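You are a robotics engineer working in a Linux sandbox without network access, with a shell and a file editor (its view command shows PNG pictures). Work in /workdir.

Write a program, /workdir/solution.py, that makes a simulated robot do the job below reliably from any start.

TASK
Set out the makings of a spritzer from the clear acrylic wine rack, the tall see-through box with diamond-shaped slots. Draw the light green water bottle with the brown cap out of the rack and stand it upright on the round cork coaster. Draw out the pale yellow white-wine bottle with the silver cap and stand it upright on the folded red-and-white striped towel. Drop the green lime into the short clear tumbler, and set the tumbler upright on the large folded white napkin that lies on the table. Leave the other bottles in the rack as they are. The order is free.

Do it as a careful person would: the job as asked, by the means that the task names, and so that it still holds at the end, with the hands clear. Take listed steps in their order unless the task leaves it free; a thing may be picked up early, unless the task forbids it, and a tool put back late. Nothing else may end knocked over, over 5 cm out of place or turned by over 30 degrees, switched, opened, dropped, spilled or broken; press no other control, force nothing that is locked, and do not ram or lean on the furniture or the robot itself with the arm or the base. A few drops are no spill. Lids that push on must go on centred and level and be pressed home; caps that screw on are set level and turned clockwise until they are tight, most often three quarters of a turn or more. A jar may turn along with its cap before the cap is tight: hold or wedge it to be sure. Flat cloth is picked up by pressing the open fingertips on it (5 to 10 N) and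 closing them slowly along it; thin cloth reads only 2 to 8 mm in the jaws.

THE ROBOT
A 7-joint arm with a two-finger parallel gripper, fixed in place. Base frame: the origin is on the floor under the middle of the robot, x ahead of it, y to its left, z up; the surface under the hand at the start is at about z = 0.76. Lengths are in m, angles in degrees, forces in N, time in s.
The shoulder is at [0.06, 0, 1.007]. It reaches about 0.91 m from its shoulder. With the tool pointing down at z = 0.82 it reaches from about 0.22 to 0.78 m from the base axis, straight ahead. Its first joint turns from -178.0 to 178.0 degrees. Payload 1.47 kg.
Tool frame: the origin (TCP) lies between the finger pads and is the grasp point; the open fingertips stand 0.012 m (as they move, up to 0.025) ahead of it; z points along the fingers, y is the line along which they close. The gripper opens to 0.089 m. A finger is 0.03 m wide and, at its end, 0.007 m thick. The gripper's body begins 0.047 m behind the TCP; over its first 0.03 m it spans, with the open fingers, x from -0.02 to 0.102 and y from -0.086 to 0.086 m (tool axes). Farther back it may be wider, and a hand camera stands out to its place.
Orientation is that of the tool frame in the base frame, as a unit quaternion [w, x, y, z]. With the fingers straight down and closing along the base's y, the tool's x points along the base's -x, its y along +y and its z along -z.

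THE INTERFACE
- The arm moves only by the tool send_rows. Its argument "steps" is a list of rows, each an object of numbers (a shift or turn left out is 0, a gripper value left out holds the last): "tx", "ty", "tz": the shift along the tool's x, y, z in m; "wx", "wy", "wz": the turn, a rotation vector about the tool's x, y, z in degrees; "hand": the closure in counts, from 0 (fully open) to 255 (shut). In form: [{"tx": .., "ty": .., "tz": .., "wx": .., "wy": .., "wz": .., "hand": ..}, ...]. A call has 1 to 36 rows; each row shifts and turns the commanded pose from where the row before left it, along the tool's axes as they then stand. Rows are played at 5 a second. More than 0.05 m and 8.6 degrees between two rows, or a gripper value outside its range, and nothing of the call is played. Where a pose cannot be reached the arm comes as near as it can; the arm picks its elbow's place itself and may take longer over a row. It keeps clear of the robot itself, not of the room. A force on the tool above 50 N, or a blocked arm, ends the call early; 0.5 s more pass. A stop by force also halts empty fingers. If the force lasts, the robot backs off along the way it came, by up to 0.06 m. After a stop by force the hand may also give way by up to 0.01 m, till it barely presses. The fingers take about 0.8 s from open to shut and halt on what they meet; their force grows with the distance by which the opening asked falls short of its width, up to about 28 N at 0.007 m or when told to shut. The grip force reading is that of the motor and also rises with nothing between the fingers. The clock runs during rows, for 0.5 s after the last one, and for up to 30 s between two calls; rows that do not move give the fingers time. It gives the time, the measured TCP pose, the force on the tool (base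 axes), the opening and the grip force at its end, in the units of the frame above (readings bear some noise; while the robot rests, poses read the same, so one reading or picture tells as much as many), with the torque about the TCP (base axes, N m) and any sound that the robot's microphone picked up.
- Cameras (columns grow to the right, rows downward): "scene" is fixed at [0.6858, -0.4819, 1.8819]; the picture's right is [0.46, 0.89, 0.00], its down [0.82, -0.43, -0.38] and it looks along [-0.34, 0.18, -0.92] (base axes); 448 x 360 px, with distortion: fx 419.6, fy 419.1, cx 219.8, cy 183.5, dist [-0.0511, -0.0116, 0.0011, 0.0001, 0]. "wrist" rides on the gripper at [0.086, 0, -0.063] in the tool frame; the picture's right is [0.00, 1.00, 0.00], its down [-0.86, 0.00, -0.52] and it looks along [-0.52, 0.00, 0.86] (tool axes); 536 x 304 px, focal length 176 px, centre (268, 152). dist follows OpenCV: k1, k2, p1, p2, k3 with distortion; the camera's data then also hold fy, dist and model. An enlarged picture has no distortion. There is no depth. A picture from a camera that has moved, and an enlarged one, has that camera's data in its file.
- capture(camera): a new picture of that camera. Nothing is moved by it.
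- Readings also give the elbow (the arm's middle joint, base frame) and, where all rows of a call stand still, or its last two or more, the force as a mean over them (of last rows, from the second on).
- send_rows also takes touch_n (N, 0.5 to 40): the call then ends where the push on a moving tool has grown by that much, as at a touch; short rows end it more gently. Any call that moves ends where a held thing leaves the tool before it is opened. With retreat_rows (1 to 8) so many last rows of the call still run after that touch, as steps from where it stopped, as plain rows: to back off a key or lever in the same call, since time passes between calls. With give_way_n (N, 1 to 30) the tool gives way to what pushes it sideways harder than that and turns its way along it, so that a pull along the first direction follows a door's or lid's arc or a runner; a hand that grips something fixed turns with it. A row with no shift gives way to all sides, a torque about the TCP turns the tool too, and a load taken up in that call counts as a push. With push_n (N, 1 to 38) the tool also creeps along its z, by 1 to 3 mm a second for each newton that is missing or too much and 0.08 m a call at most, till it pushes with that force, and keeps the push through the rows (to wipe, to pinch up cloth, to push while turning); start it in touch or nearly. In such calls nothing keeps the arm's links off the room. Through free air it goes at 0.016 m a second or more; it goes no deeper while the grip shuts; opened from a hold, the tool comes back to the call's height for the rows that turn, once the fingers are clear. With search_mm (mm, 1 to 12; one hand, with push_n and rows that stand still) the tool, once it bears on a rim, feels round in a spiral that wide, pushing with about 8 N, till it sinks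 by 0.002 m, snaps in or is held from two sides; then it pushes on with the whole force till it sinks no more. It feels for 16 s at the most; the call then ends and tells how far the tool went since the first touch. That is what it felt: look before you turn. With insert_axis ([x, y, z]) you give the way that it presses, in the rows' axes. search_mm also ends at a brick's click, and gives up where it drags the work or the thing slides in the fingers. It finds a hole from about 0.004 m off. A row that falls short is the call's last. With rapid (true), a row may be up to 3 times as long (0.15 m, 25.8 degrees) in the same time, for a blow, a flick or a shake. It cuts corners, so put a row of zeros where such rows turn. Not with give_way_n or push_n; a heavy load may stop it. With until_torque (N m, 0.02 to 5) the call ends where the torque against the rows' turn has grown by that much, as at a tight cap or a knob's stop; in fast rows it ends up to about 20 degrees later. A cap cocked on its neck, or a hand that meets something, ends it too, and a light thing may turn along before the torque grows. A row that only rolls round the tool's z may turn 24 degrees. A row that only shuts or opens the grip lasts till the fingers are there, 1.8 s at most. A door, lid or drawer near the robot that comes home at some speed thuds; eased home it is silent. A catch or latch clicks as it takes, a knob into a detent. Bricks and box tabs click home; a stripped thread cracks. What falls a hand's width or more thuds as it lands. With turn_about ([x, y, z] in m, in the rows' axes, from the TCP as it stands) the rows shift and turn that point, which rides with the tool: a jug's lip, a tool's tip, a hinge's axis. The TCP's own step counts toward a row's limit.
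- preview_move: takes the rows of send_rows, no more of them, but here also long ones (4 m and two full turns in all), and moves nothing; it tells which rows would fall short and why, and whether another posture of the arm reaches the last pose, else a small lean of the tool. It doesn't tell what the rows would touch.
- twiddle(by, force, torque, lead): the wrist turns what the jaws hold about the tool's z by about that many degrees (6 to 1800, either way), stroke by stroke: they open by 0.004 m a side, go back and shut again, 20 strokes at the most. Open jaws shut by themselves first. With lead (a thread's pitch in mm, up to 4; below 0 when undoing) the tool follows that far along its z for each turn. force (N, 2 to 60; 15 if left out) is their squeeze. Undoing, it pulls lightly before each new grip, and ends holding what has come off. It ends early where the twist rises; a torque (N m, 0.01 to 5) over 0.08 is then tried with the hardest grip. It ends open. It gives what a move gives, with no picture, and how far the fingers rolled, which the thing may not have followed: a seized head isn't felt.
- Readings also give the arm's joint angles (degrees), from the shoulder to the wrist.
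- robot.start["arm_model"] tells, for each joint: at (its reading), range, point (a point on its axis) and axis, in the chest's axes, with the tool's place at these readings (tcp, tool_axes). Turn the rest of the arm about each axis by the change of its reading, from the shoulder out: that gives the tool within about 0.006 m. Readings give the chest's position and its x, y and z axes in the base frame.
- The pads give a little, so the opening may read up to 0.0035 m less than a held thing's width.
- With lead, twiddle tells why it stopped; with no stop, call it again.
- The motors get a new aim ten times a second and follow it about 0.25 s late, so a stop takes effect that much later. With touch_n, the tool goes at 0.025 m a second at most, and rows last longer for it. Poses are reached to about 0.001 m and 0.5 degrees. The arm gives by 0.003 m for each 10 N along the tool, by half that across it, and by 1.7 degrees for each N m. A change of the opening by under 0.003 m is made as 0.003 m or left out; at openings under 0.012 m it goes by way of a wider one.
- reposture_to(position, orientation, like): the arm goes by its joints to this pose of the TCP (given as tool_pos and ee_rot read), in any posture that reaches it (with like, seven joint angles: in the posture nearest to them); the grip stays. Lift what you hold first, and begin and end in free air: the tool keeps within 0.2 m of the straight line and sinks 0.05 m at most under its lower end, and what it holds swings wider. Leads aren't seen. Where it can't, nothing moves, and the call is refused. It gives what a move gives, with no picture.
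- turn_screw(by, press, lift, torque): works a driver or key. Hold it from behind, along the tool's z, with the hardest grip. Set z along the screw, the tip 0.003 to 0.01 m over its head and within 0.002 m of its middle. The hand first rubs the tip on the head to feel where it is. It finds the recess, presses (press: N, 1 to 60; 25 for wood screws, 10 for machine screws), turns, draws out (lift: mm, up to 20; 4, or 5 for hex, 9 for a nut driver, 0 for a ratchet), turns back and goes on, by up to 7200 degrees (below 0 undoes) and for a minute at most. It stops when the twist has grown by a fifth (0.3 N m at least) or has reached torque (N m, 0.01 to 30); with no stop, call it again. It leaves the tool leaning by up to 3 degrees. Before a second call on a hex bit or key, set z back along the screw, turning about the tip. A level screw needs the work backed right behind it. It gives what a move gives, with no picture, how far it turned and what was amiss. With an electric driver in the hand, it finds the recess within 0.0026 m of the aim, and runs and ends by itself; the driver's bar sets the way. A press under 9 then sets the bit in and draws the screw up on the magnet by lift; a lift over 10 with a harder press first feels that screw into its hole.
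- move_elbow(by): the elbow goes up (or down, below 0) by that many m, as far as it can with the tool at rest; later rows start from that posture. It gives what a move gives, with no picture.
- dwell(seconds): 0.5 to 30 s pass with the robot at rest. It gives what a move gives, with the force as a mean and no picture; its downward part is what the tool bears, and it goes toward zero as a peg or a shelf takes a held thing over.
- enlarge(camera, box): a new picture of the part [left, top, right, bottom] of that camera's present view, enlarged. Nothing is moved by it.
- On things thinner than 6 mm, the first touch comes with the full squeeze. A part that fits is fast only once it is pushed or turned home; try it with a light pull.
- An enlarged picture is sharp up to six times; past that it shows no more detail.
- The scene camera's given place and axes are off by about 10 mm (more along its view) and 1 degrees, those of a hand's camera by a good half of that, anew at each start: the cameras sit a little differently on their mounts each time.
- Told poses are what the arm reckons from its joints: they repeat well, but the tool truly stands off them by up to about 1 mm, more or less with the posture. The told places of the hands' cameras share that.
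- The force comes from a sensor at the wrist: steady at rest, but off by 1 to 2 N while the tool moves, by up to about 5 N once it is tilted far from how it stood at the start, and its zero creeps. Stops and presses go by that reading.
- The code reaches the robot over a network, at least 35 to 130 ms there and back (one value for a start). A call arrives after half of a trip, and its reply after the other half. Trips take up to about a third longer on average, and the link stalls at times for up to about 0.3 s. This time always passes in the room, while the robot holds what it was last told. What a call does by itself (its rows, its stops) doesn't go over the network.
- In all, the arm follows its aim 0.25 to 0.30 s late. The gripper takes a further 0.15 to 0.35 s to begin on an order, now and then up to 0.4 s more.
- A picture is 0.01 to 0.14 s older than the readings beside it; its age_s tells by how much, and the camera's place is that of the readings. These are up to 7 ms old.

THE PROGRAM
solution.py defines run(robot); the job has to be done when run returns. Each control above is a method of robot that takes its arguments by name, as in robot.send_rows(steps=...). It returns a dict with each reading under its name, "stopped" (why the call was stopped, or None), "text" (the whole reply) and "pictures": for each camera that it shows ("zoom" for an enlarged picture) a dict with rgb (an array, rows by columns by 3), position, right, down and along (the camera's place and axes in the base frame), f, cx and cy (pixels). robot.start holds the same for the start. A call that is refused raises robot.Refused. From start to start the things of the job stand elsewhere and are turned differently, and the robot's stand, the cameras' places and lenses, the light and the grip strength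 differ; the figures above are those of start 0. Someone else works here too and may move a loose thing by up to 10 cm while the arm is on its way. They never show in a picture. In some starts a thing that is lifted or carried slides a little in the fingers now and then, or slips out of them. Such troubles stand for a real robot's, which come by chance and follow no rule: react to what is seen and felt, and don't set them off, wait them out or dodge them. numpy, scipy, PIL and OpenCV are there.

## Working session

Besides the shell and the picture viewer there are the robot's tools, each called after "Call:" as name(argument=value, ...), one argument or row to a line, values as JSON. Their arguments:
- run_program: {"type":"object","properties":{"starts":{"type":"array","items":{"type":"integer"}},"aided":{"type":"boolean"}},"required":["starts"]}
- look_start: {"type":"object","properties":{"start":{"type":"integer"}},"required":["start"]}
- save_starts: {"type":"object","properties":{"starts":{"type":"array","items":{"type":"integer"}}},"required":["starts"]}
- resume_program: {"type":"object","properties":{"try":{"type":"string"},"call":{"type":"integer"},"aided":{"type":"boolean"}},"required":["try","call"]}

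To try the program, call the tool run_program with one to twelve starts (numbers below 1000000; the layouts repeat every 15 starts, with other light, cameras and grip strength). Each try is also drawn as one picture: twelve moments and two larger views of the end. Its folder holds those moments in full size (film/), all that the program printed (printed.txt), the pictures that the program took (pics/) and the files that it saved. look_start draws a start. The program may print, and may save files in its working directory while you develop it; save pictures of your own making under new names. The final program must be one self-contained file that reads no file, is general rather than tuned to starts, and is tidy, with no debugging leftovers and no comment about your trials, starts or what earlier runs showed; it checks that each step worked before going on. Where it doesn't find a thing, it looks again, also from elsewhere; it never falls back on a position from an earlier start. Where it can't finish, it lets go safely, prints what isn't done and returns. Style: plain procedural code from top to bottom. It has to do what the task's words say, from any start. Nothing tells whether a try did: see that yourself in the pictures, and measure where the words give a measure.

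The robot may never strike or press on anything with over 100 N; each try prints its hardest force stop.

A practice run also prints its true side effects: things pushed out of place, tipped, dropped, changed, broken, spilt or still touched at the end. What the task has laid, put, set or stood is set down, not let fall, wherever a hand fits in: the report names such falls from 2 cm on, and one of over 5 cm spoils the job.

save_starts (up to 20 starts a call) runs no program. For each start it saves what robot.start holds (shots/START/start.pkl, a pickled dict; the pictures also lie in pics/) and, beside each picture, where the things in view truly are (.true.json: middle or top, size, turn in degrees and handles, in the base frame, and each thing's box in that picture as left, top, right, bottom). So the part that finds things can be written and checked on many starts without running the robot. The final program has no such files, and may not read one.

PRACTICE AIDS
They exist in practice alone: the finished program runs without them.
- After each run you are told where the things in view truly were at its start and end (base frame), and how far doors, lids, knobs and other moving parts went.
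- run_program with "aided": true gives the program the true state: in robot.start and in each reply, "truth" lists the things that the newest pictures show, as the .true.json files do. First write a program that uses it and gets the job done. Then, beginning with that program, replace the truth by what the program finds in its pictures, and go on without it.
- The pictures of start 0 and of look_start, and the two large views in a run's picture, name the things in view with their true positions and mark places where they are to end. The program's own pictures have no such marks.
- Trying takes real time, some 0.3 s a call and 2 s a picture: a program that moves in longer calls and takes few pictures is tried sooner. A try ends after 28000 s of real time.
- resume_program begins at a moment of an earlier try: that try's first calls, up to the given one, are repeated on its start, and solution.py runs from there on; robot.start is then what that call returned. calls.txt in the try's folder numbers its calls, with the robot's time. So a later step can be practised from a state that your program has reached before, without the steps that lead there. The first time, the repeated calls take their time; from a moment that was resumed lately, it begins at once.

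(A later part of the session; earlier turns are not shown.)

View /workdir/tmp/m.png

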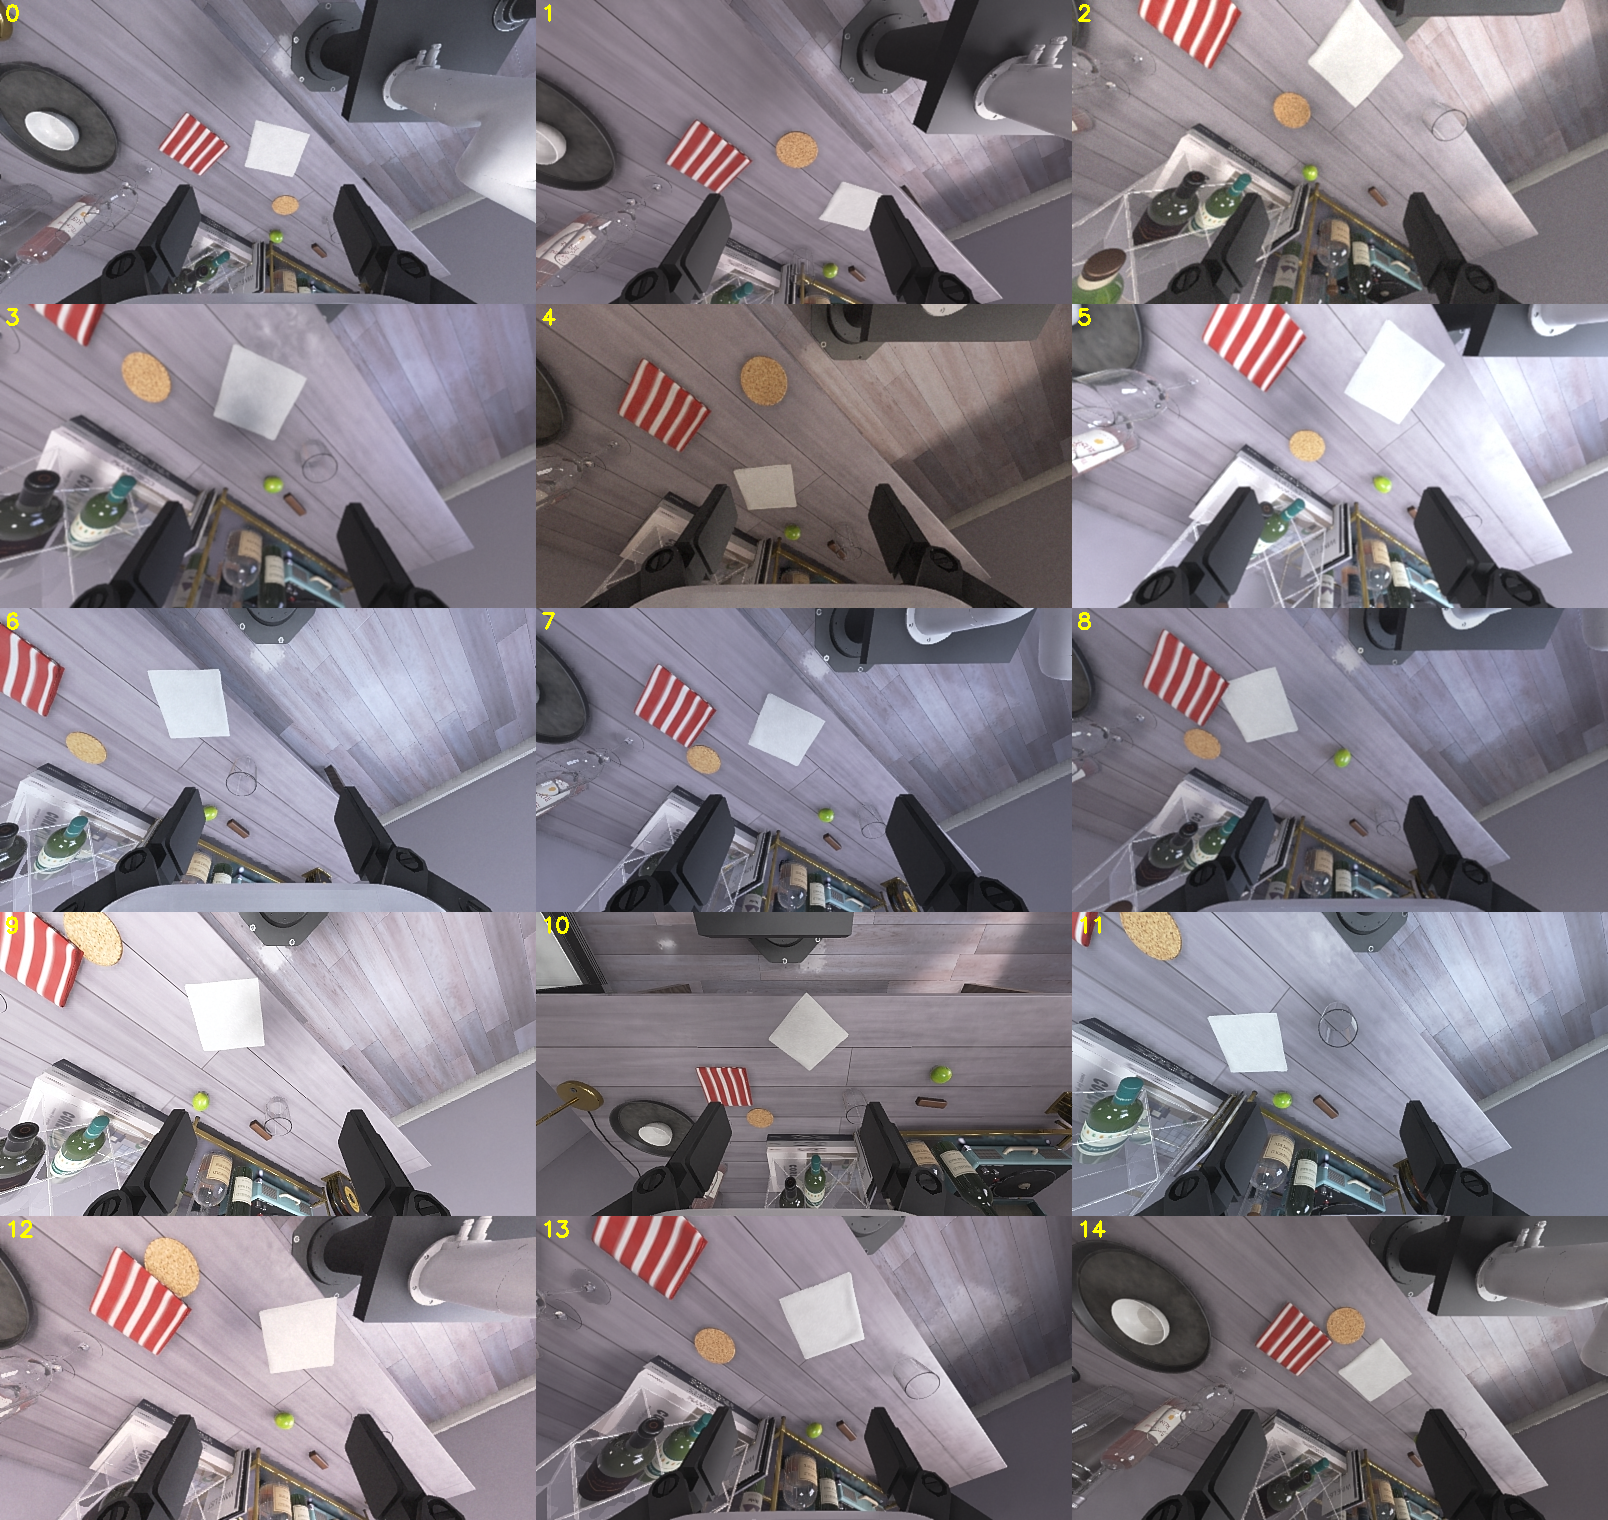

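```bash
cd /workdir && cat > tmp/kin.py <<'EOF'
import numpy as np, pickle
from scipy.spatial.transform import Rotation as Rot
d=pickle.load(open('shots/0/start.pkl','rb'))
for s in range(15):
    d=pickle.load(open(f'shots/{s}/start.pkl','rb'))
    q=d['ee_rot']; R=Rot.from_quat([q[1],q[2],q[3],q[0]]).as_matrix(); p=np.array(d['tool_pos'])
    c=d['pictures']['wrist']
    print(s,np.round(R.T@(c['position']-p),4),np.round(R.T@c['along'],4),np.round(R.T@c['right'],4),list(d.keys()) if s==0 else '')
# zero pose
m=d['arm_model']
A=np.array(m['axis']);P=np.array(m['point']);q=np.radians(m['at']);tcp=np.array(m['tcp']);T=np.array(m['tool_axes']).T
for i in range(7):
    R=Rot.from_rotvec(-q[i]*A[i]/np.linalg.norm(A[i])).as_matrix()
    for j in range(i+1,7):
        A[j]=R@A[j];P[j]=P[i]+R@(P[j]-P[i])
    tcp=P[i]+R@(tcp-P[i]);T=R@T
print(A.round(3),P.round(4),tcp.round(4),T.round(3),sep='\n')
EOF
python3 tmp/kin.py
cat > solution.py <<'EOF'
import numpy as np, pickle
from scipy.spatial.transform import Rotation as Rot

def pose(r):
    q=r['ee_rot']; return np.array(r['tool_pos']), Rot.from_quat([q[1],q[2],q[3],q[0]]).as_matrix()
def quat(R):
    q=Rot.from_matrix(R).as_quat(); return [q[3],q[0],q[1],q[2]]
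def frame(az,pitch,roll=0):
    # tool z at azimuth az, pitch below the horizontal; tool x upward at roll 0
    a,p=np.radians([az,pitch])
    z=np.array([np.cos(a)*np.cos(p),np.sin(a)*np.cos(p),-np.sin(p)])
    y=np.array([np.sin(a),-np.cos(a),0]); x=np.cross(y,z)
    return np.c_[x,y,z]@Rot.from_euler('z',roll,degrees=True).as_matrix()
def run(robot):
    print(robot.start.keys())
    print(robot.start.get('truth'))
    r=robot.enlarge(camera='scene',box=[50,240,250,360]); print(r['text'], {k:v for k,v in r['pictures']['zoom'].items() if k!='rgb'}, r['pictures']['zoom']['rgb'].shape)
    u=np.array([.7071,-.7071,0]); v=np.array([.7071,.7071,0]); z=np.array([0,0,1.])
    for (a,b,h,az,pi,ro) in [(0.5,0.0,1.15,-45,45,0),(0.55,0.05,1.10,-45,-10,0),(0.6,0.05,1.0,-45,-20,0),(0.5,0.3,1.15,-70,0,0),(0.5,-0.25,1.15,-20,0,0),(0.45,0.1,1.2,-45,60,0)]:
        try:
            r=robot.reposture_to(position=list(a*u+b*v+h*z),orientation=quat(frame(az,pi,ro)))
            print(r['text'])
            r=robot.capture(camera='wrist')
        except robot.Refused as e: print('refused',e)
    print(r.keys(), r['text'])
    r=robot.enlarge(camera='wrist',box=[0,0,536,304]); print(r['text'], {k:v for k,v in r['pictures']['zoom'].items() if k!='rgb'}, r['pictures']['zoom']['rgb'].shape)
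    r=robot.enlarge(camera='wrist',box=[200,50,300,150]); print(r['text'], {k:v for k,v in r['pictures']['zoom'].items() if k!='rgb'}, r['pictures']['zoom']['rgb'].shape)
    r=robot.send_rows(steps=[{'tz':0.01}]*3); print(r.keys(), r['text'], r['pictures'].keys())
    r=robot.preview_move(steps=[{'tz':0.5}]); print(r.keys(), r['text'])
EOF
```

```text
0 [ 0.086   0.0001 -0.0619] [-5.172e-01  1.000e-04  8.559e-01] [7.e-04 1.e+00 3.e-04] ['stopped', 'text', 'time', 'tool_pos', 'ee_rot', 'contact_force', 'wrist_torque', 'gripper_width', 'gripper_force', 'joint angles', 'elbow', 'chest position', 'chest axes', 'pictures', 'arm_model']
1 [ 0.086   0.0001 -0.062 ] [-5.168e-01 -4.000e-04  8.561e-01] [-1.e-03  1.e+00 -1.e-04] 
2 [ 0.0861  0.0003 -0.0622] [-0.518  -0.      0.8554] [1.4e-03 1.0e+00 9.0e-04] 
3 [ 0.0862 -0.0002 -0.0624] [-0.5173 -0.0013  0.8558] [-1.4e-03  1.0e+00  7.0e-04] 
4 [ 0.087   0.0002 -0.0621] [-0.5178 -0.0025  0.8556] [-9.0e-04  1.0e+00  2.5e-03] 
5 [ 0.0888  0.     -0.0602] [-5.185e-01  5.000e-04  8.551e-01] [ 2.e-04  1.e+00 -5.e-04] 
6 [ 0.0903  0.0003 -0.0595] [-5.163e-01  8.000e-04  8.564e-01] [ 8.e-04  1.e+00 -4.e-04] 
7 [ 0.0879  0.0002 -0.0611] [-5.17e-01  5.00e-04  8.56e-01] [2.e-03 1.e+00 7.e-04] 
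8 [ 0.0864 -0.0001 -0.0622] [-0.5183 -0.0009  0.8552] [1.0e-04 1.0e+00 1.1e-03] 
9 [ 0.0857  0.     -0.0626] [-0.5167  0.001   0.8561] [ 1.4e-03  1.0e+00 -4.0e-04] 
10 [ 0.0858  0.0001 -0.0619] [-5.166e-01 -4.000e-04  8.563e-01] [-1.6e-03  1.0e+00 -5.0e-04] 
11 [ 0.0861 -0.0001 -0.0623] [-5.158e-01  1.000e-04  8.567e-01] [5.e-04 1.e+00 2.e-04] 
12 [ 0.0863 -0.0001 -0.0622] [-5.153e-01 -1.000e-04  8.570e-01] [1.e-03 1.e+00 9.e-04] 
13 [ 0.0859  0.0002 -0.0619] [-5.186e-01  4.000e-04  8.550e-01] [-3.e-04  1.e+00 -5.e-04] 
14 [ 0.086  -0.0001 -0.0623] [-5.17e-01  7.00e-04  8.56e-01] [-4.e-04  1.e+00 -1.e-03] 
[[ 0.  0.  1.]
 [ 0.  1.  0.]
 [ 0. -0.  1.]
 [ 0.  1.  0.]
 [-0. -0.  1.]
 [-0.  1.  0.]
 [ 0. -0.  1.]]
[[ 0.06    0.      0.    ]
 [ 0.06    0.      0.    ]
 [ 0.06    0.      0.293 ]
 [ 0.1125 -0.      0.293 ]
 [ 0.035   0.      0.6355]
 [ 0.035   0.      0.6355]
 [-0.0409  0.      0.7326]]
[-4.100e-02  1.000e-04  8.824e-01]
[[-1. -0.  0.]
 [ 0. -1. -0.]
 [ 0. -0.  1.]]
```

Call:
run_program(
  starts=[0],
  aided=true,
)

```text
start 0: the program ran to its end; ended at 23 s after 16 calls; force stops 0; side effects: none; picture: runs/003_start0/film.png
truly, at the start (base frame, m): mineral water bottle middle [0.613, -0.654, 1.128], turned 45.0 degrees; coaster middle [0.484, -0.302, 0.763], turned 50.0 degrees; lime middle [0.646, -0.335, 0.783], turned 84.0 degrees; tumbler middle [0.546, -0.106, 0.806], turned 64.0 degrees; folded napkin middle [0.248, -0.342, 0.763], turned 165.0 degrees; white wine bottle middle [0.722, -0.547, 1.128], turned 45.0 degrees; folded tea towel middle [0.232, -0.589, 0.768], turned -135.0 degrees
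truly, at the end (base frame, m): mineral water bottle middle [0.613, -0.654, 1.128], turned 45.0 degrees; coaster middle [0.484, -0.302, 0.763], turned 50.0 degrees; lime middle [0.646, -0.335, 0.783], turned 84.0 degrees; tumbler middle [0.546, -0.106, 0.806], turned 64.0 degrees; folded napkin middle [0.248, -0.342, 0.763], turned 165.0 degrees; white wine bottle middle [0.722, -0.547, 1.128], turned 45.0 degrees; folded tea towel middle [0.232, -0.589, 0.768], turned -135.0 degrees; screw cap middle [0.62, -0.445, 1.127], turned 45.0 degrees; screw cap middle [0.518, -0.559, 1.127], turned 45.0 degrees; foil capsule middle [0.523, -0.565, 0.979], turned 45.0 degrees; screw cap middle [0.579, -0.512, 0.9], turned 45.0 degrees
.01, 0.03]
gripper_width: 0.0887
gripper_force: 0.2
joint angles: [1.8, -3.5, 8.7, 124.9, -94.5, 81.5, 121.6]
elbow: [0.0941, 0.0091, 1.3028]
chest position: [0.0, -0.0001, 1.0073]
chest axes: [[1.0, 0.0, 0.0], [0.0, 1.0, 0.0], [0.0, 0.0, 1.0]]
time: 18.6
tool_pos: [0.1761, -0.5305, 1.1497]
ee_rot: [0.123, 0.696, -0.123, 0.696]
contact_force: [-0.3, -0.6, -0.5]
wrist_torque: [-0.02, -0.07, 0.1]
gripper_width: 0.0887
gripper_force: 0.1
joint angles: [-86.9, 1.9, -17.0, 119.1, 93.8, 85.0, -121.0]
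elbow: [0.048, -0.0609, 1.298]
chest position: [0.0, -0.0001, 1.0073]
chest axes: [[1.0, 0.0, 0.0], [0.0, 1.0, 0.0], [0.0, 0.0, 1.0]]
time: 21.6
tool_pos: [0.3886, -0.2472, 1.1997]
ee_rot: [0.099, 0.892, -0.368, 0.242]
contact_force: [-0.1, -0.4, -0.2]
wrist_torque: [0.04, -0.02, 0.03]
gripper_width: 0.0887
gripper_force: 0.1
joint angles: [-91.0, -44.4, 33.2, 118.6, 31.8, 71.0, -17.6]
elbow: [0.0921, 0.173, 1.247]
chest position: [0.0, -0.0001, 1.0073]
chest axes: [[1.0, 0.0001, 0.0], [-0.0001, 1.0, 0.0], [0.0, 0.0, 1.0]]
dict_keys(['stopped', 'text', 'taken', 'truth', 'pictures']) taken
1.00 times; it has an f, cx and cy of its own {'position': array([ 0.4188, -0.2773,  1.2966]), 'right': array([-0.7049, -0.7093, -0.0015]), 'down': array([-0.7092,  0.7048,  0.0158]), 'along': array([-0.0102,  0.0121, -0.9999]), 'f': 175.9, 'cx': 268.0, 'cy': 152.0, 'age_s': 0.051} (304, 536, 3)
3.04 times; it has an f, cx and cy of its own {'position': array([ 0.4188, -0.2773,  1.2967]), 'right': array([-0.7047, -0.7095, -0.0017]), 'down': array([-0.7094,  0.7046,  0.0158]), 'along': array([-0.01  ,  0.0123, -0.9999]), 'f': 534.8, 'cx': 322.7, 'cy': 310.1, 'age_s': 0.048} (304, 536, 3)
dict_keys(['stopped', 'text', 'time', 'tool_pos', 'ee_rot', 'contact_force', 'wrist_torque', 'gripper_width', 'gripper_force', 'joint angles', 'elbow', "joints allow a turn about the tool's z of", 'chest position', 'chest axes', 'truth', 'pictures']) time: 23.2
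tool_pos: [0.3995, -0.258, 1.174]
ee_rot: [0.099, 0.892, -0.368, 0.241]
contact_force: [0.0, -0.4, -0.4]
wrist_torque: [0.03, -0.02, 0.03]
gripper_width: 0.0887
gripper_force: 0.0
joint angles: [-91.0, -42.9, 35.8, 121.6, 32.5, 66.1, -17.7]
elbow: [0.0939, 0.1681, 1.2509]
joints allow a turn about the tool's z of: [220.0, -220.0]
chest position: [0.0, -0.0001, 1.0073]
chest axes: [[1.0, 0.0, 0.0], [0.0, 1.0, 0.0], [0.0, 0.0, 1.0]] dict_keys([])
dict_keys(['stopped', 'text', 'every row is in reach', 'truth', 'pictures']) every row is in reach
```

```bash
cd /workdir && ls -R runs/003_start0 | head -60; cat runs/003_start0/calls.txt | cut -c1-200; head -c 2500 runs/003_start0/printed.txt
cat > tmp/mont.py <<'EOF'
import sys,cv2,numpy as np
# usage: mont.py cols scale files...
cols=int(sys.argv[1]); sc=float(sys.argv[2]); fs=sys.argv[3:]
ims=[cv2.imread(f) for f in fs]
H=max(i.shape[0] for i in ims);W=max(i.shape[1] for i in ims)
out=[]
for f,i in zip(fs,ims):
    o=np.zeros((H,W,3),np.uint8);o[:i.shape[0],:i.shape[1]]=i
    o=cv2.resize(o,None,fx=sc,fy=sc,interpolation=cv2.INTER_CUBIC if sc>1 else cv2.INTER_AREA)
    cv2.putText(o,f.split('/')[-1][:-4],(3,14),0,0.5,(0,255,255),1)
    out.append(o)
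while len(out)%cols: out.append(out[0]*0)
cv2.imwrite('/workdir/tmp/m.png',np.vstack([np.hstack(out[i:i+cols]) for i in range(0,len(out),cols)]))
EOF
python3 tmp/mont.py 2 1.5 $(ls runs/003_start0/pics/*.png | sed -n 3,10p)
```

```text
runs/003_start0:
calls.txt
film
film.png
pics
printed.txt
solution.py

runs/003_start0/film:
00_0s.png
01_0s.png
02_7s.png
03_7s.png
04_7s.png
05_13s.png
06_13s.png
07_19s.png
08_19s.png
09_19s.png
10_23s.png
11_23s.png

runs/003_start0/pics:
000_scene.json
000_scene.png
000_wrist.json
000_wrist.png
001_zoom.json
001_zoom.png
003_wrist.json
003_wrist.png
007_wrist.json
007_wrist.png
010_wrist.json
010_wrist.png
013_wrist.json
013_wrist.png
015_wrist.json
015_wrist.png
016_zoom.json
016_zoom.png
017_zoom.json
017_zoom.png
1 0.1 s enlarge
2 2.4 s reposture_to
3 2.5 s capture
4 6.6 s reposture_to
5 6.7 s capture
6 12.8 s reposture_to
7 12.9 s capture
8 18.6 s reposture_to
9 18.7 s capture
10 21.6 s reposture_to
11 21.7 s capture
12 21.8 s enlarge
13 21.9 s enlarge
14 23.2 s send_rows
15 23.3 s preview_move
dict_keys(['stopped', 'text', 'time', 'tool_pos', 'ee_rot', 'contact_force', 'wrist_torque', 'gripper_width', 'gripper_force', 'joint angles', 'elbow', 'chest position', 'chest axes', 'truth', 'pictures', 'arm_model'])
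[{'name': 'mineral water bottle', 'centre': [0.613, -0.654, 1.128], 'size': [0.078, 0.078, 0.28], 'yaw': 45.0, 'tilt': 91, 'foot_top_z': [1.087, 1.168]}, {'name': 'coaster', 'centre': [0.484, -0.302, 0.763], 'size': [0.1, 0.1, 0.006], 'yaw': 50.0, 'tilt': 0, 'foot_top_z': [0.76, 0.766]}, {'name': 'lime', 'centre': [0.646, -0.335, 0.783], 'size': [0.059, 0.048, 0.046], 'yaw': 84.0, 'tilt': 0, 'foot_top_z': [0.76, 0.806]}, {'name': 'tumbler', 'centre': [0.546, -0.106, 0.806], 'size': [0.08, 0.078, 0.092], 'yaw': 64.0, 'tilt': 0, 'foot_top_z': [0.76, 0.852]}, {'name': 'folded napkin', 'centre': [0.248, -0.342, 0.763], 'size': [0.166, 0.166, 0.006], 'yaw': 165.0, 'tilt': 0, 'foot_top_z': [0.76, 0.767]}, {'name': 'white wine bottle', 'centre': [0.722, -0.547, 1.128], 'size': [0.076, 0.076, 0.302], 'yaw': 45.0, 'tilt': 90, 'foot_top_z': [1.089, 1.166]}, {'name': 'folded tea towel', 'centre': [0.232, -0.589, 0.768], 'size': [0.158, 0.164, 0.017], 'yaw': -135.0, 'tilt': 0, 'foot_top_z': [0.76, 0.777]}]
2.20 times; it has an f, cx and cy of its own {'position': array([ 0.6858, -0.4819,  1.8819]), 'right': array([0.4607, 0.8875, 0.    ]), 'down': array([ 0.8206, -0.426 , -0.381 ]), 'along': array([-0.3382,  0.1756, -0.9246]), 'f': 923.7, 'cx': 380.9, 'cy': -61.1, 'age_s': 0.046} (358, 448, 3)
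time: 2.4
tool_pos: [0.3534, -0.3534, 1.1497]
ee_rot: [0.147, 0.853, -0.355, 0.353]
contact_force: [-0.2, -0.3, -0.5]
wrist_torque: [-0.01, -0.06, 0.04]
gripper_width: 0.0887
gripper_force: 0.1
joint angles: [-15.3, -39.4, -29.5, 136.5, -30.3, 35.6, 16.5]
elbow: [-0.092, 0.0152, 1.262]
chest position: [0.0, -0.0001, 1.0073]
chest axes: [[1.0, 0.0001, 0.0], [-0.0001, 1.0, 0.0], [0.0, 0.0, 1.0]]
refused it found no way there; nothing moved
time: 6.6
tool_pos: [0.4599, -0.3887, 0.9998]
ee_rot: [0.315, 0.529, -0.219, 0.757]
contact_force: [-0.1, -0.4, -0.2]
wrist_torque: [-0.04, -0.03, 0.07]
gripper_width: 0.0887
gripper_force: 0.0
joint angles: [-144.4, -47.0, 107.8, 146.4, -154.6, 79.8, -144.6]
elbow: [0.272, 0.0912, 1.195]
chest position: [0.0, -0.0001, 1.0073]
chest axes: [[1.0, 0.0, 0.0], [0.0, 1.0, 0.0], [0.0, 0.0, 1.0]]
time: 12.8
tool_pos: [0.5661, -0.1415, 1.15]
ee_rot: [0.406, 0.58, -0.405, 0.579]
contact_force: [-0.1, -0.2, -0.1]
wrist_torque: [0.0, -0.01,
```

View /workdir/tmp/m.png

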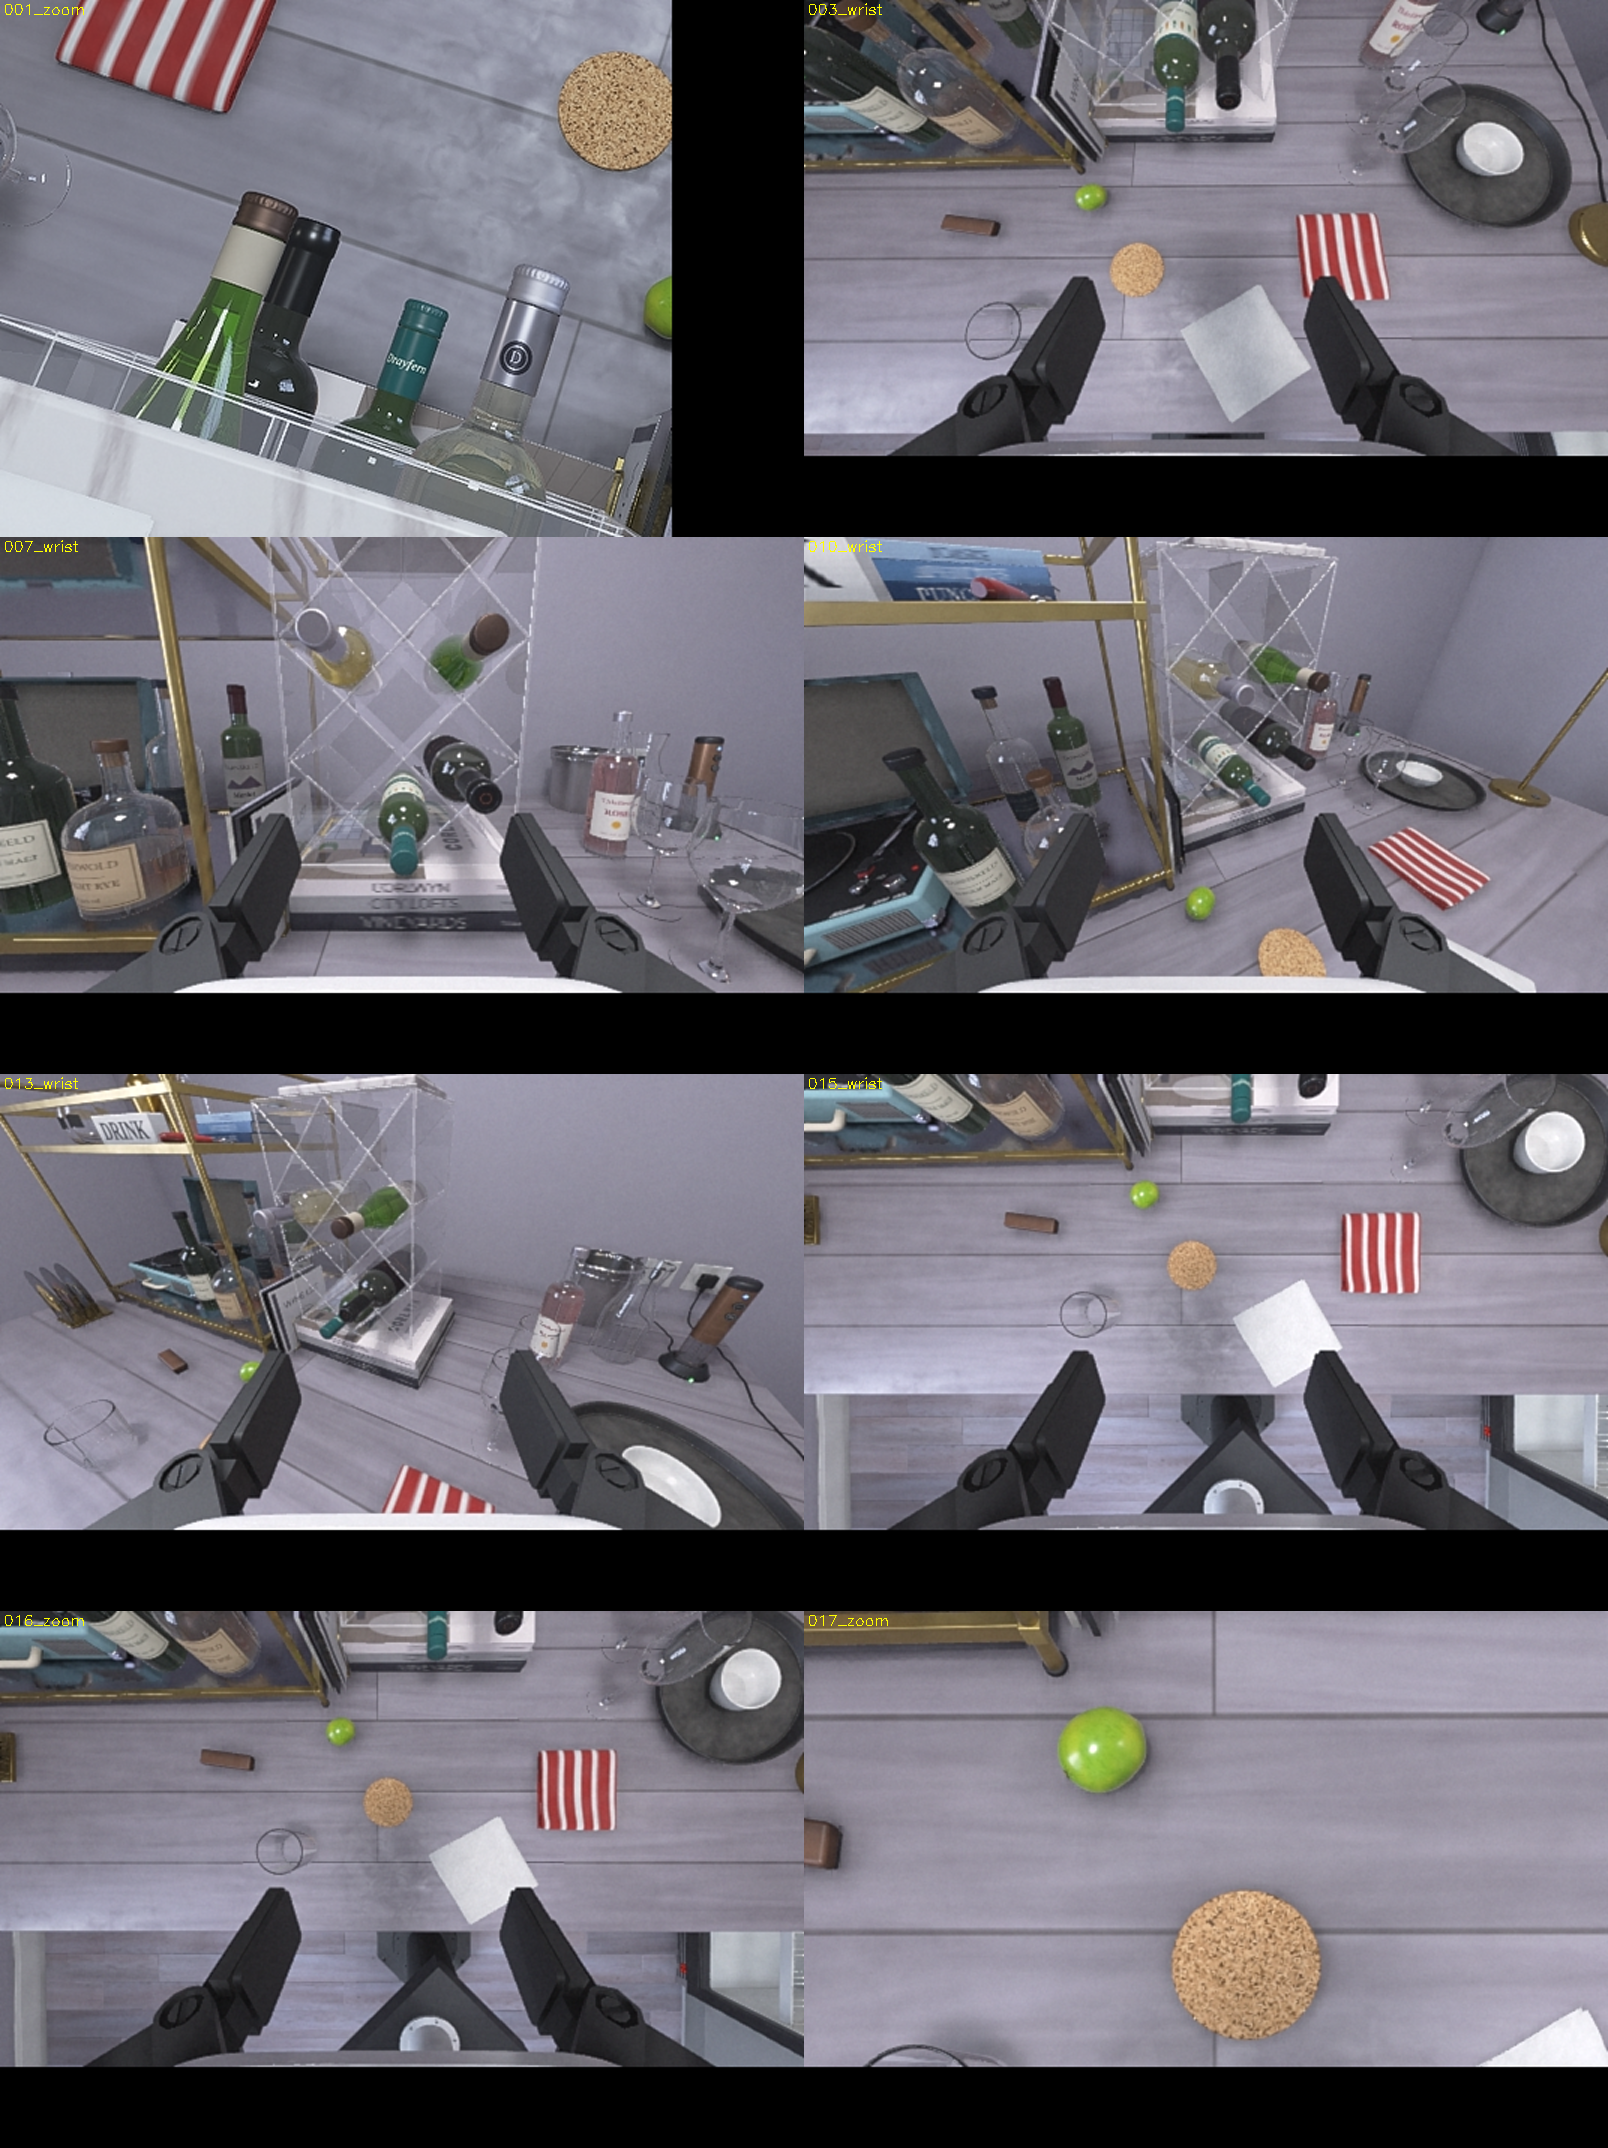

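View /workdir/runs/003_start0/film.png

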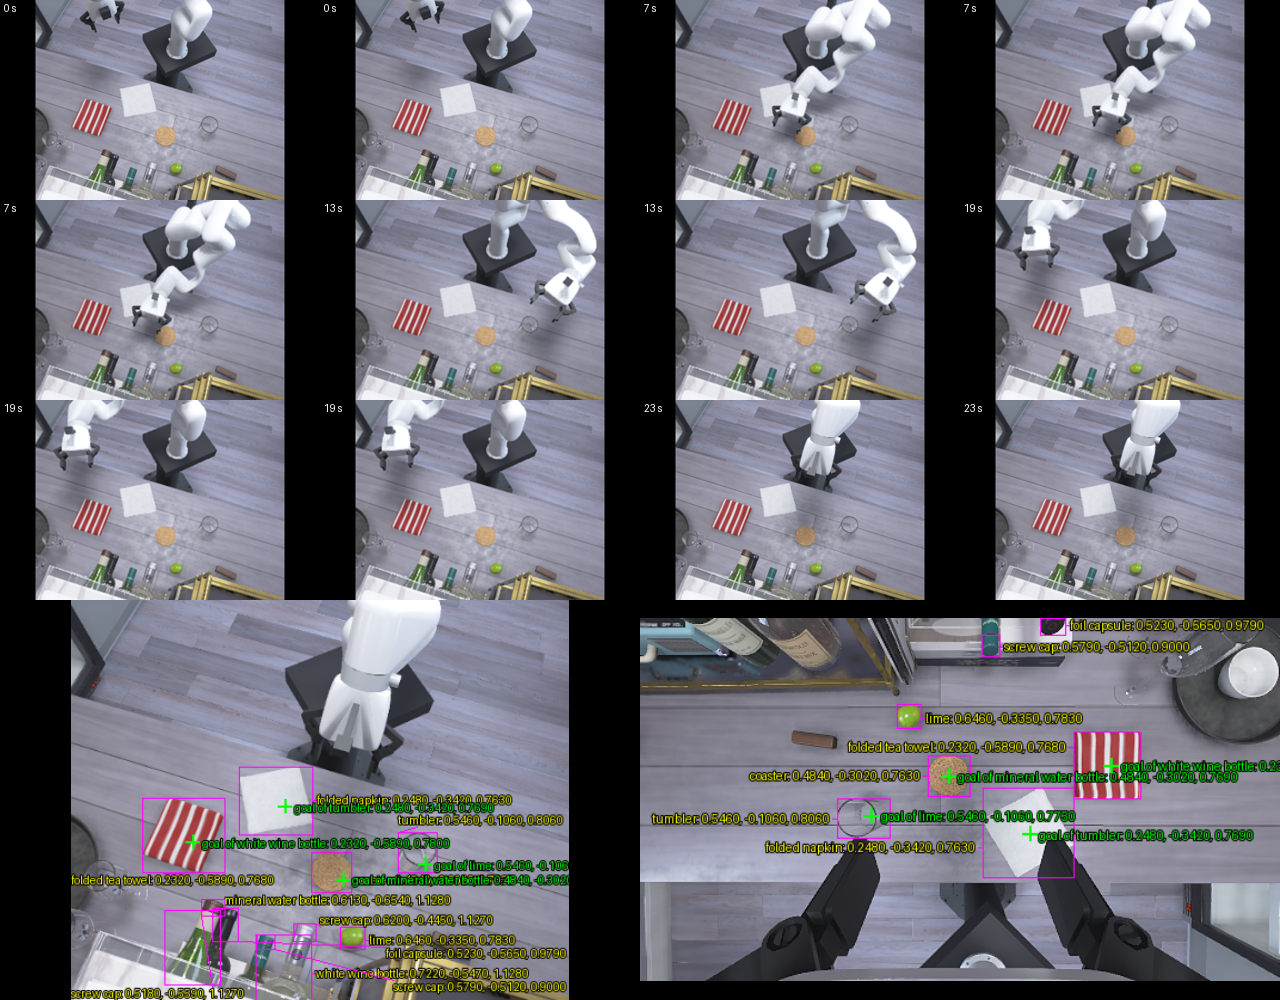

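```bash
cd /workdir && cat > tmp/lib0.py <<'EOF'
import numpy as np, pickle
from scipy.spatial.transform import Rotation as Rot
np.set_printoptions(precision=4,suppress=True,linewidth=200)
Z=np.array([0,0,1.])
def pose(r):
    q=r['ee_rot']; return np.array(r['tool_pos']), Rot.from_quat([q[1],q[2],q[3],q[0]]).as_matrix()
def quat(R):
    q=Rot.from_matrix(R).as_quat(); return [q[3],q[0],q[1],q[2]]
def frame(az,pitch,roll=0):
    a,p=np.radians([az,pitch])
    z=np.array([np.cos(a)*np.cos(p),np.sin(a)*np.cos(p),-np.sin(p)])
    y=np.array([np.sin(a),-np.cos(a),0]); x=np.cross(y,z)
    return np.c_[x,y,z]@Rot.from_euler('z',roll,degrees=True).as_matrix()
S={}
def note(r,tag=''):
    S['r']=r
    p,R=pose(r)
    b=[(t['name'][:5],t['centre'],t['tilt']) for t in r.get('truth',[]) if t['name'] in('mineral water bottle','white wine bottle')]
    print(f"{tag:10s} t={r['time']} p={p} z={R[:,2].round(3)} F={r['contact_force']} T={r['wrist_torque']} w={r['gripper_width']} g={r['gripper_force']} q={r['joint angles']} {r['stopped']} {b}")
    return r
def move(robot,p1,R1=None,step=0.03,turn=6,hand=None,tag='',**kw):
    p0,R0=S.get('cmd') or pose(S['r'])
    if R1 is None: R1=R0
    rv=Rot.from_matrix(R0.T@R1).as_rotvec()
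    n=max(1,int(np.ceil(max(np.linalg.norm(p1-p0)/step,np.degrees(np.linalg.norm(rv))/turn))))
    rows=[];R=R0
    for i in range(n):
        t=R.T@(p1-p0)/n; w=np.degrees(rv/n)
        row=dict(zip(['tx','ty','tz','wx','wy','wz'],map(float,[*t,*w])))
        if hand is not None: row['hand']=hand
        rows.append(row); R=R@Rot.from_rotvec(rv/n).as_matrix()
    for i in range(0,n,36):
        r=note(robot.send_rows(steps=rows[i:i+36],**kw),tag)
        if r['stopped']: S['cmd']=None; return r
    S['cmd']=(p1,R1)
    return r
def grip(robot,h): return note(robot.send_rows(steps=[{'hand':h}]),'grip')
def still(robot,tag='still'): return note(robot.send_rows(steps=[{}]*3),tag)
def jump(robot,p,R,like=None):
    kw={} if like is None else {'like':[float(a) for a in like]}
    r=note(robot.reposture_to(position=[float(a) for a in p],orientation=[float(a) for a in quat(R)],**kw),'jump'); S['cmd']=None; return r
EOF
cat tmp/lib0.py > solution.py; cat >> solution.py <<'EOF'
def run(robot):
    note(robot.start)
    u=np.array([.7071,-.7071,0]); v=np.array([.7071,.7071,0])
    P=lambda a,b,c: a*u+b*v+c*Z
    R=frame(-45,0,0)
    jump(robot,P(0.65,-0.029,1.127),R,like=[-45,-20,0,130,0,-30,0])
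    robot.capture(camera='wrist')
    move(robot,P(0.785,-0.029,1.127),R,step=0.02)
    robot.capture(camera='wrist')
    still(robot)
    grip(robot,255); still(robot)
    for dz in (0.003,0.006,0.010,0.015):
        move(robot,P(0.785,-0.029,1.127+dz),R,tag='lift'); still(robot)
    r=robot.capture(camera='scene'); print(r['truth'])
    robot.capture(camera='wrist')
    move(robot,P(0.785,-0.029,1.130),R,tag='low'); still(robot)
    for d in (0.03,0.06,0.09,0.12,0.15):
        move(robot,P(0.785-d,-0.029,1.130),R,step=0.01,tag='pull'); still(robot)
    r=robot.capture(camera='scene'); print(r['truth'])
    robot.enlarge(camera='scene',box=[50,150,250,360])
    robot.capture(camera='wrist')
    move(robot,P(0.785,-0.029,1.130),R,step=0.01,tag='push'); 
    move(robot,P(0.785,-0.029,1.127),R,step=0.01,tag='push'); 
    grip(robot,0)
    move(robot,P(0.68,-0.029,1.127),R)
    move(robot,P(0.68,0.124,1.127),R)
    move(robot,P(0.775,0.124,1.127),R,step=0.02)
    still(robot)
    grip(robot,255); still(robot)
    for dz in (0.003,0.006,0.010,0.015):
        move(robot,P(0.775,0.124,1.127+dz),R,tag='lift'); still(robot)
    move(robot,P(0.775,0.124,1.130),R,tag='low'); still(robot)
    for d in (0.03,0.06,0.09,0.12,0.15):
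        move(robot,P(0.775-d,0.124,1.130),R,step=0.01,tag='pull'); still(robot)
    r=robot.capture(camera='scene'); print(r['truth'])
    robot.enlarge(camera='scene',box=[90,150,290,360])
    robot.capture(camera='wrist')
EOF
```

```text
(no output)
```

Call:
run_program(
  starts=[0],
  aided=true,
)

```text
start 0: the program ran to its end; ended at 75 s after 64 calls; force stops 0; side effects: wine white is still touched; wine white/cap is still touched; picture: runs/004_start0/film.png
truly, at the start (base frame, m): mineral water bottle middle [0.613, -0.654, 1.128], turned 45.0 degrees; coaster middle [0.484, -0.302, 0.763], turned 50.0 degrees; lime middle [0.646, -0.335, 0.783], turned 84.0 degrees; tumbler middle [0.546, -0.106, 0.806], turned 64.0 degrees; folded napkin middle [0.248, -0.342, 0.763], turned 165.0 degrees; white wine bottle middle [0.722, -0.547, 1.128], turned 45.0 degrees; folded tea towel middle [0.232, -0.589, 0.768], turned -135.0 degrees
truly, at the end (base frame, m): mineral water bottle middle [0.613, -0.654, 1.128], turned 45.0 degrees; coaster middle [0.484, -0.302, 0.763], turned 50.0 degrees; lime middle [0.646, -0.335, 0.783], turned 84.0 degrees; tumbler middle [0.546, -0.106, 0.806], turned 64.0 degrees; folded napkin middle [0.248, -0.342, 0.763], turned 165.0 degrees; white wine bottle middle [0.617, -0.441, 1.129], turned 45.0 degrees; folded tea towel middle [0.232, -0.589, 0.768], turned -135.0 degrees; screw cap middle [0.514, -0.339, 1.13], turned 45.0 degrees; screw cap middle [0.518, -0.559, 1.127], turned 45.0 degrees; foil capsule middle [0.523, -0.564, 0.979], turned 45.0 degrees; screw cap middle [0.578, -0.511, 0.9], turned 45.0 degrees; acrylic wine rack middle [0.702, -0.635, 1.072], turned -135.0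 degrees; bottle opener middle [0.866, -0.336, 1.247], turned -60.0 degrees; black-labelled wine bottle middle [0.612, -0.653, 0.979], turned 45.0 degrees; bottle stopper middle [0.884, -0.297, 1.009], turned -147.0 degrees; booklet middle [0.774, -0.451, 0.855], turned -45.0 degrees
7.8 q=[-97.3, 55.4, 95.0, 131.4, 25.1, -76.3, -70.9] None [('miner', [0.613, -0.654, 1.128], 91), ('white', [0.617, -0.441, 1.129], 90)]
[{'name': 'mineral water bottle', 'centre': [0.613, -0.654, 1.128], 'size': [0.078, 0.078, 0.28], 'yaw': 45.0, 'tilt': 91, 'foot_top_z': [1.087, 1.168]}, {'name': 'coaster', 'centre': [0.484, -0.302, 0.763], 'size': [0.1, 0.1, 0.006], 'yaw': 50.0, 'tilt': 0, 'foot_top_z': [0.76, 0.766]}, {'name': 'lime', 'centre': [0.646, -0.335, 0.783], 'size': [0.059, 0.048, 0.046], 'yaw': 84.0, 'tilt': 0, 'foot_top_z': [0.76, 0.806]}, {'name': 'tumbler', 'centre': [0.546, -0.106, 0.806], 'size': [0.08, 0.078, 0.092], 'yaw': 64.0, 'tilt': 0, 'foot_top_z': [0.76, 0.852]}, {'name': 'folded napkin', 'centre': [0.248, -0.342, 0.763], 'size': [0.166, 0.166, 0.006], 'yaw': 165.0, 'tilt': 0, 'foot_top_z': [0.76, 0.767]}, {'name': 'white wine bottle', 'centre': [0.617, -0.441, 1.129], 'size': [0.076, 0.076, 0.302], 'yaw': 45.0, 'tilt': 90, 'foot_top_z': [1.089, 1.168]}, {'name': 'folded tea towel', 'centre': [0.232, -0.589, 0.768], 'size': [0.158, 0.164, 0.017], 'yaw': -135.0, 'tilt': 0, 'foot_top_z': [0.76, 0.777]}, {'name': 'screw cap', 'centre': [0.514, -0.339, 1.13], 'size': [0.032, 0.031, 0.019], 'yaw': 45.0, 'tilt': 90, 'foot_top_z': [1.114, 1.145]}, {'name': 'screw cap', 'centre': [0.518, -0.559, 1.127], 'size': [0.033, 0.032, 0.019], 'yaw': 45.0, 'tilt': 91, 'foot_top_z': [1.11, 1.143]}, {'name': 'foil capsule', 'centre': [0.523, -0.564, 0.979], 'size': [0.033, 0.033, 0.056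], 'yaw': 45.0, 'tilt': 90, 'foot_top_z': [0.962, 0.995]}, {'name': 'screw cap', 'centre': [0.578, -0.511, 0.9], 'size': [0.032, 0.031, 0.019], 'yaw': 45.0, 'tilt': 90, 'foot_top_z': [0.884, 0.916]}, {'name': 'acrylic wine rack', 'centre': [0.702, -0.635, 1.072], 'size': [0.316, 0.193, 0.464], 'yaw': -135.0, 'tilt': 0, 'foot_top_z': [0.84, 1.304]}, {'name': 'bottle opener', 'centre': [0.866, -0.336, 1.247], 'size': [0.14, 0.041, 0.023], 'yaw': -60.0, 'tilt': 0, 'foot_top_z': [1.235, 1.258], 'handles': [[0.851, -0.308, 1.246]]}, {'name': 'black-labelled wine bottle', 'centre': [0.612, -0.653, 0.979], 'size': [0.08, 0.08, 0.303], 'yaw': 45.0, 'tilt': 90, 'foot_top_z': [0.939, 1.019]}, {'name': 'bottle stopper', 'centre': [0.884, -0.297, 1.009], 'size': [0.033, 0.033, 0.034], 'yaw': -147.0, 'tilt': 0, 'foot_top_z': [0.992, 1.026]}, {'name': 'booklet', 'centre': [0.774, -0.451, 0.855], 'size': [0.182, 0.005, 0.182], 'yaw': -45.0, 'tilt': 0, 'foot_top_z': [0.764, 0.946]}]
```

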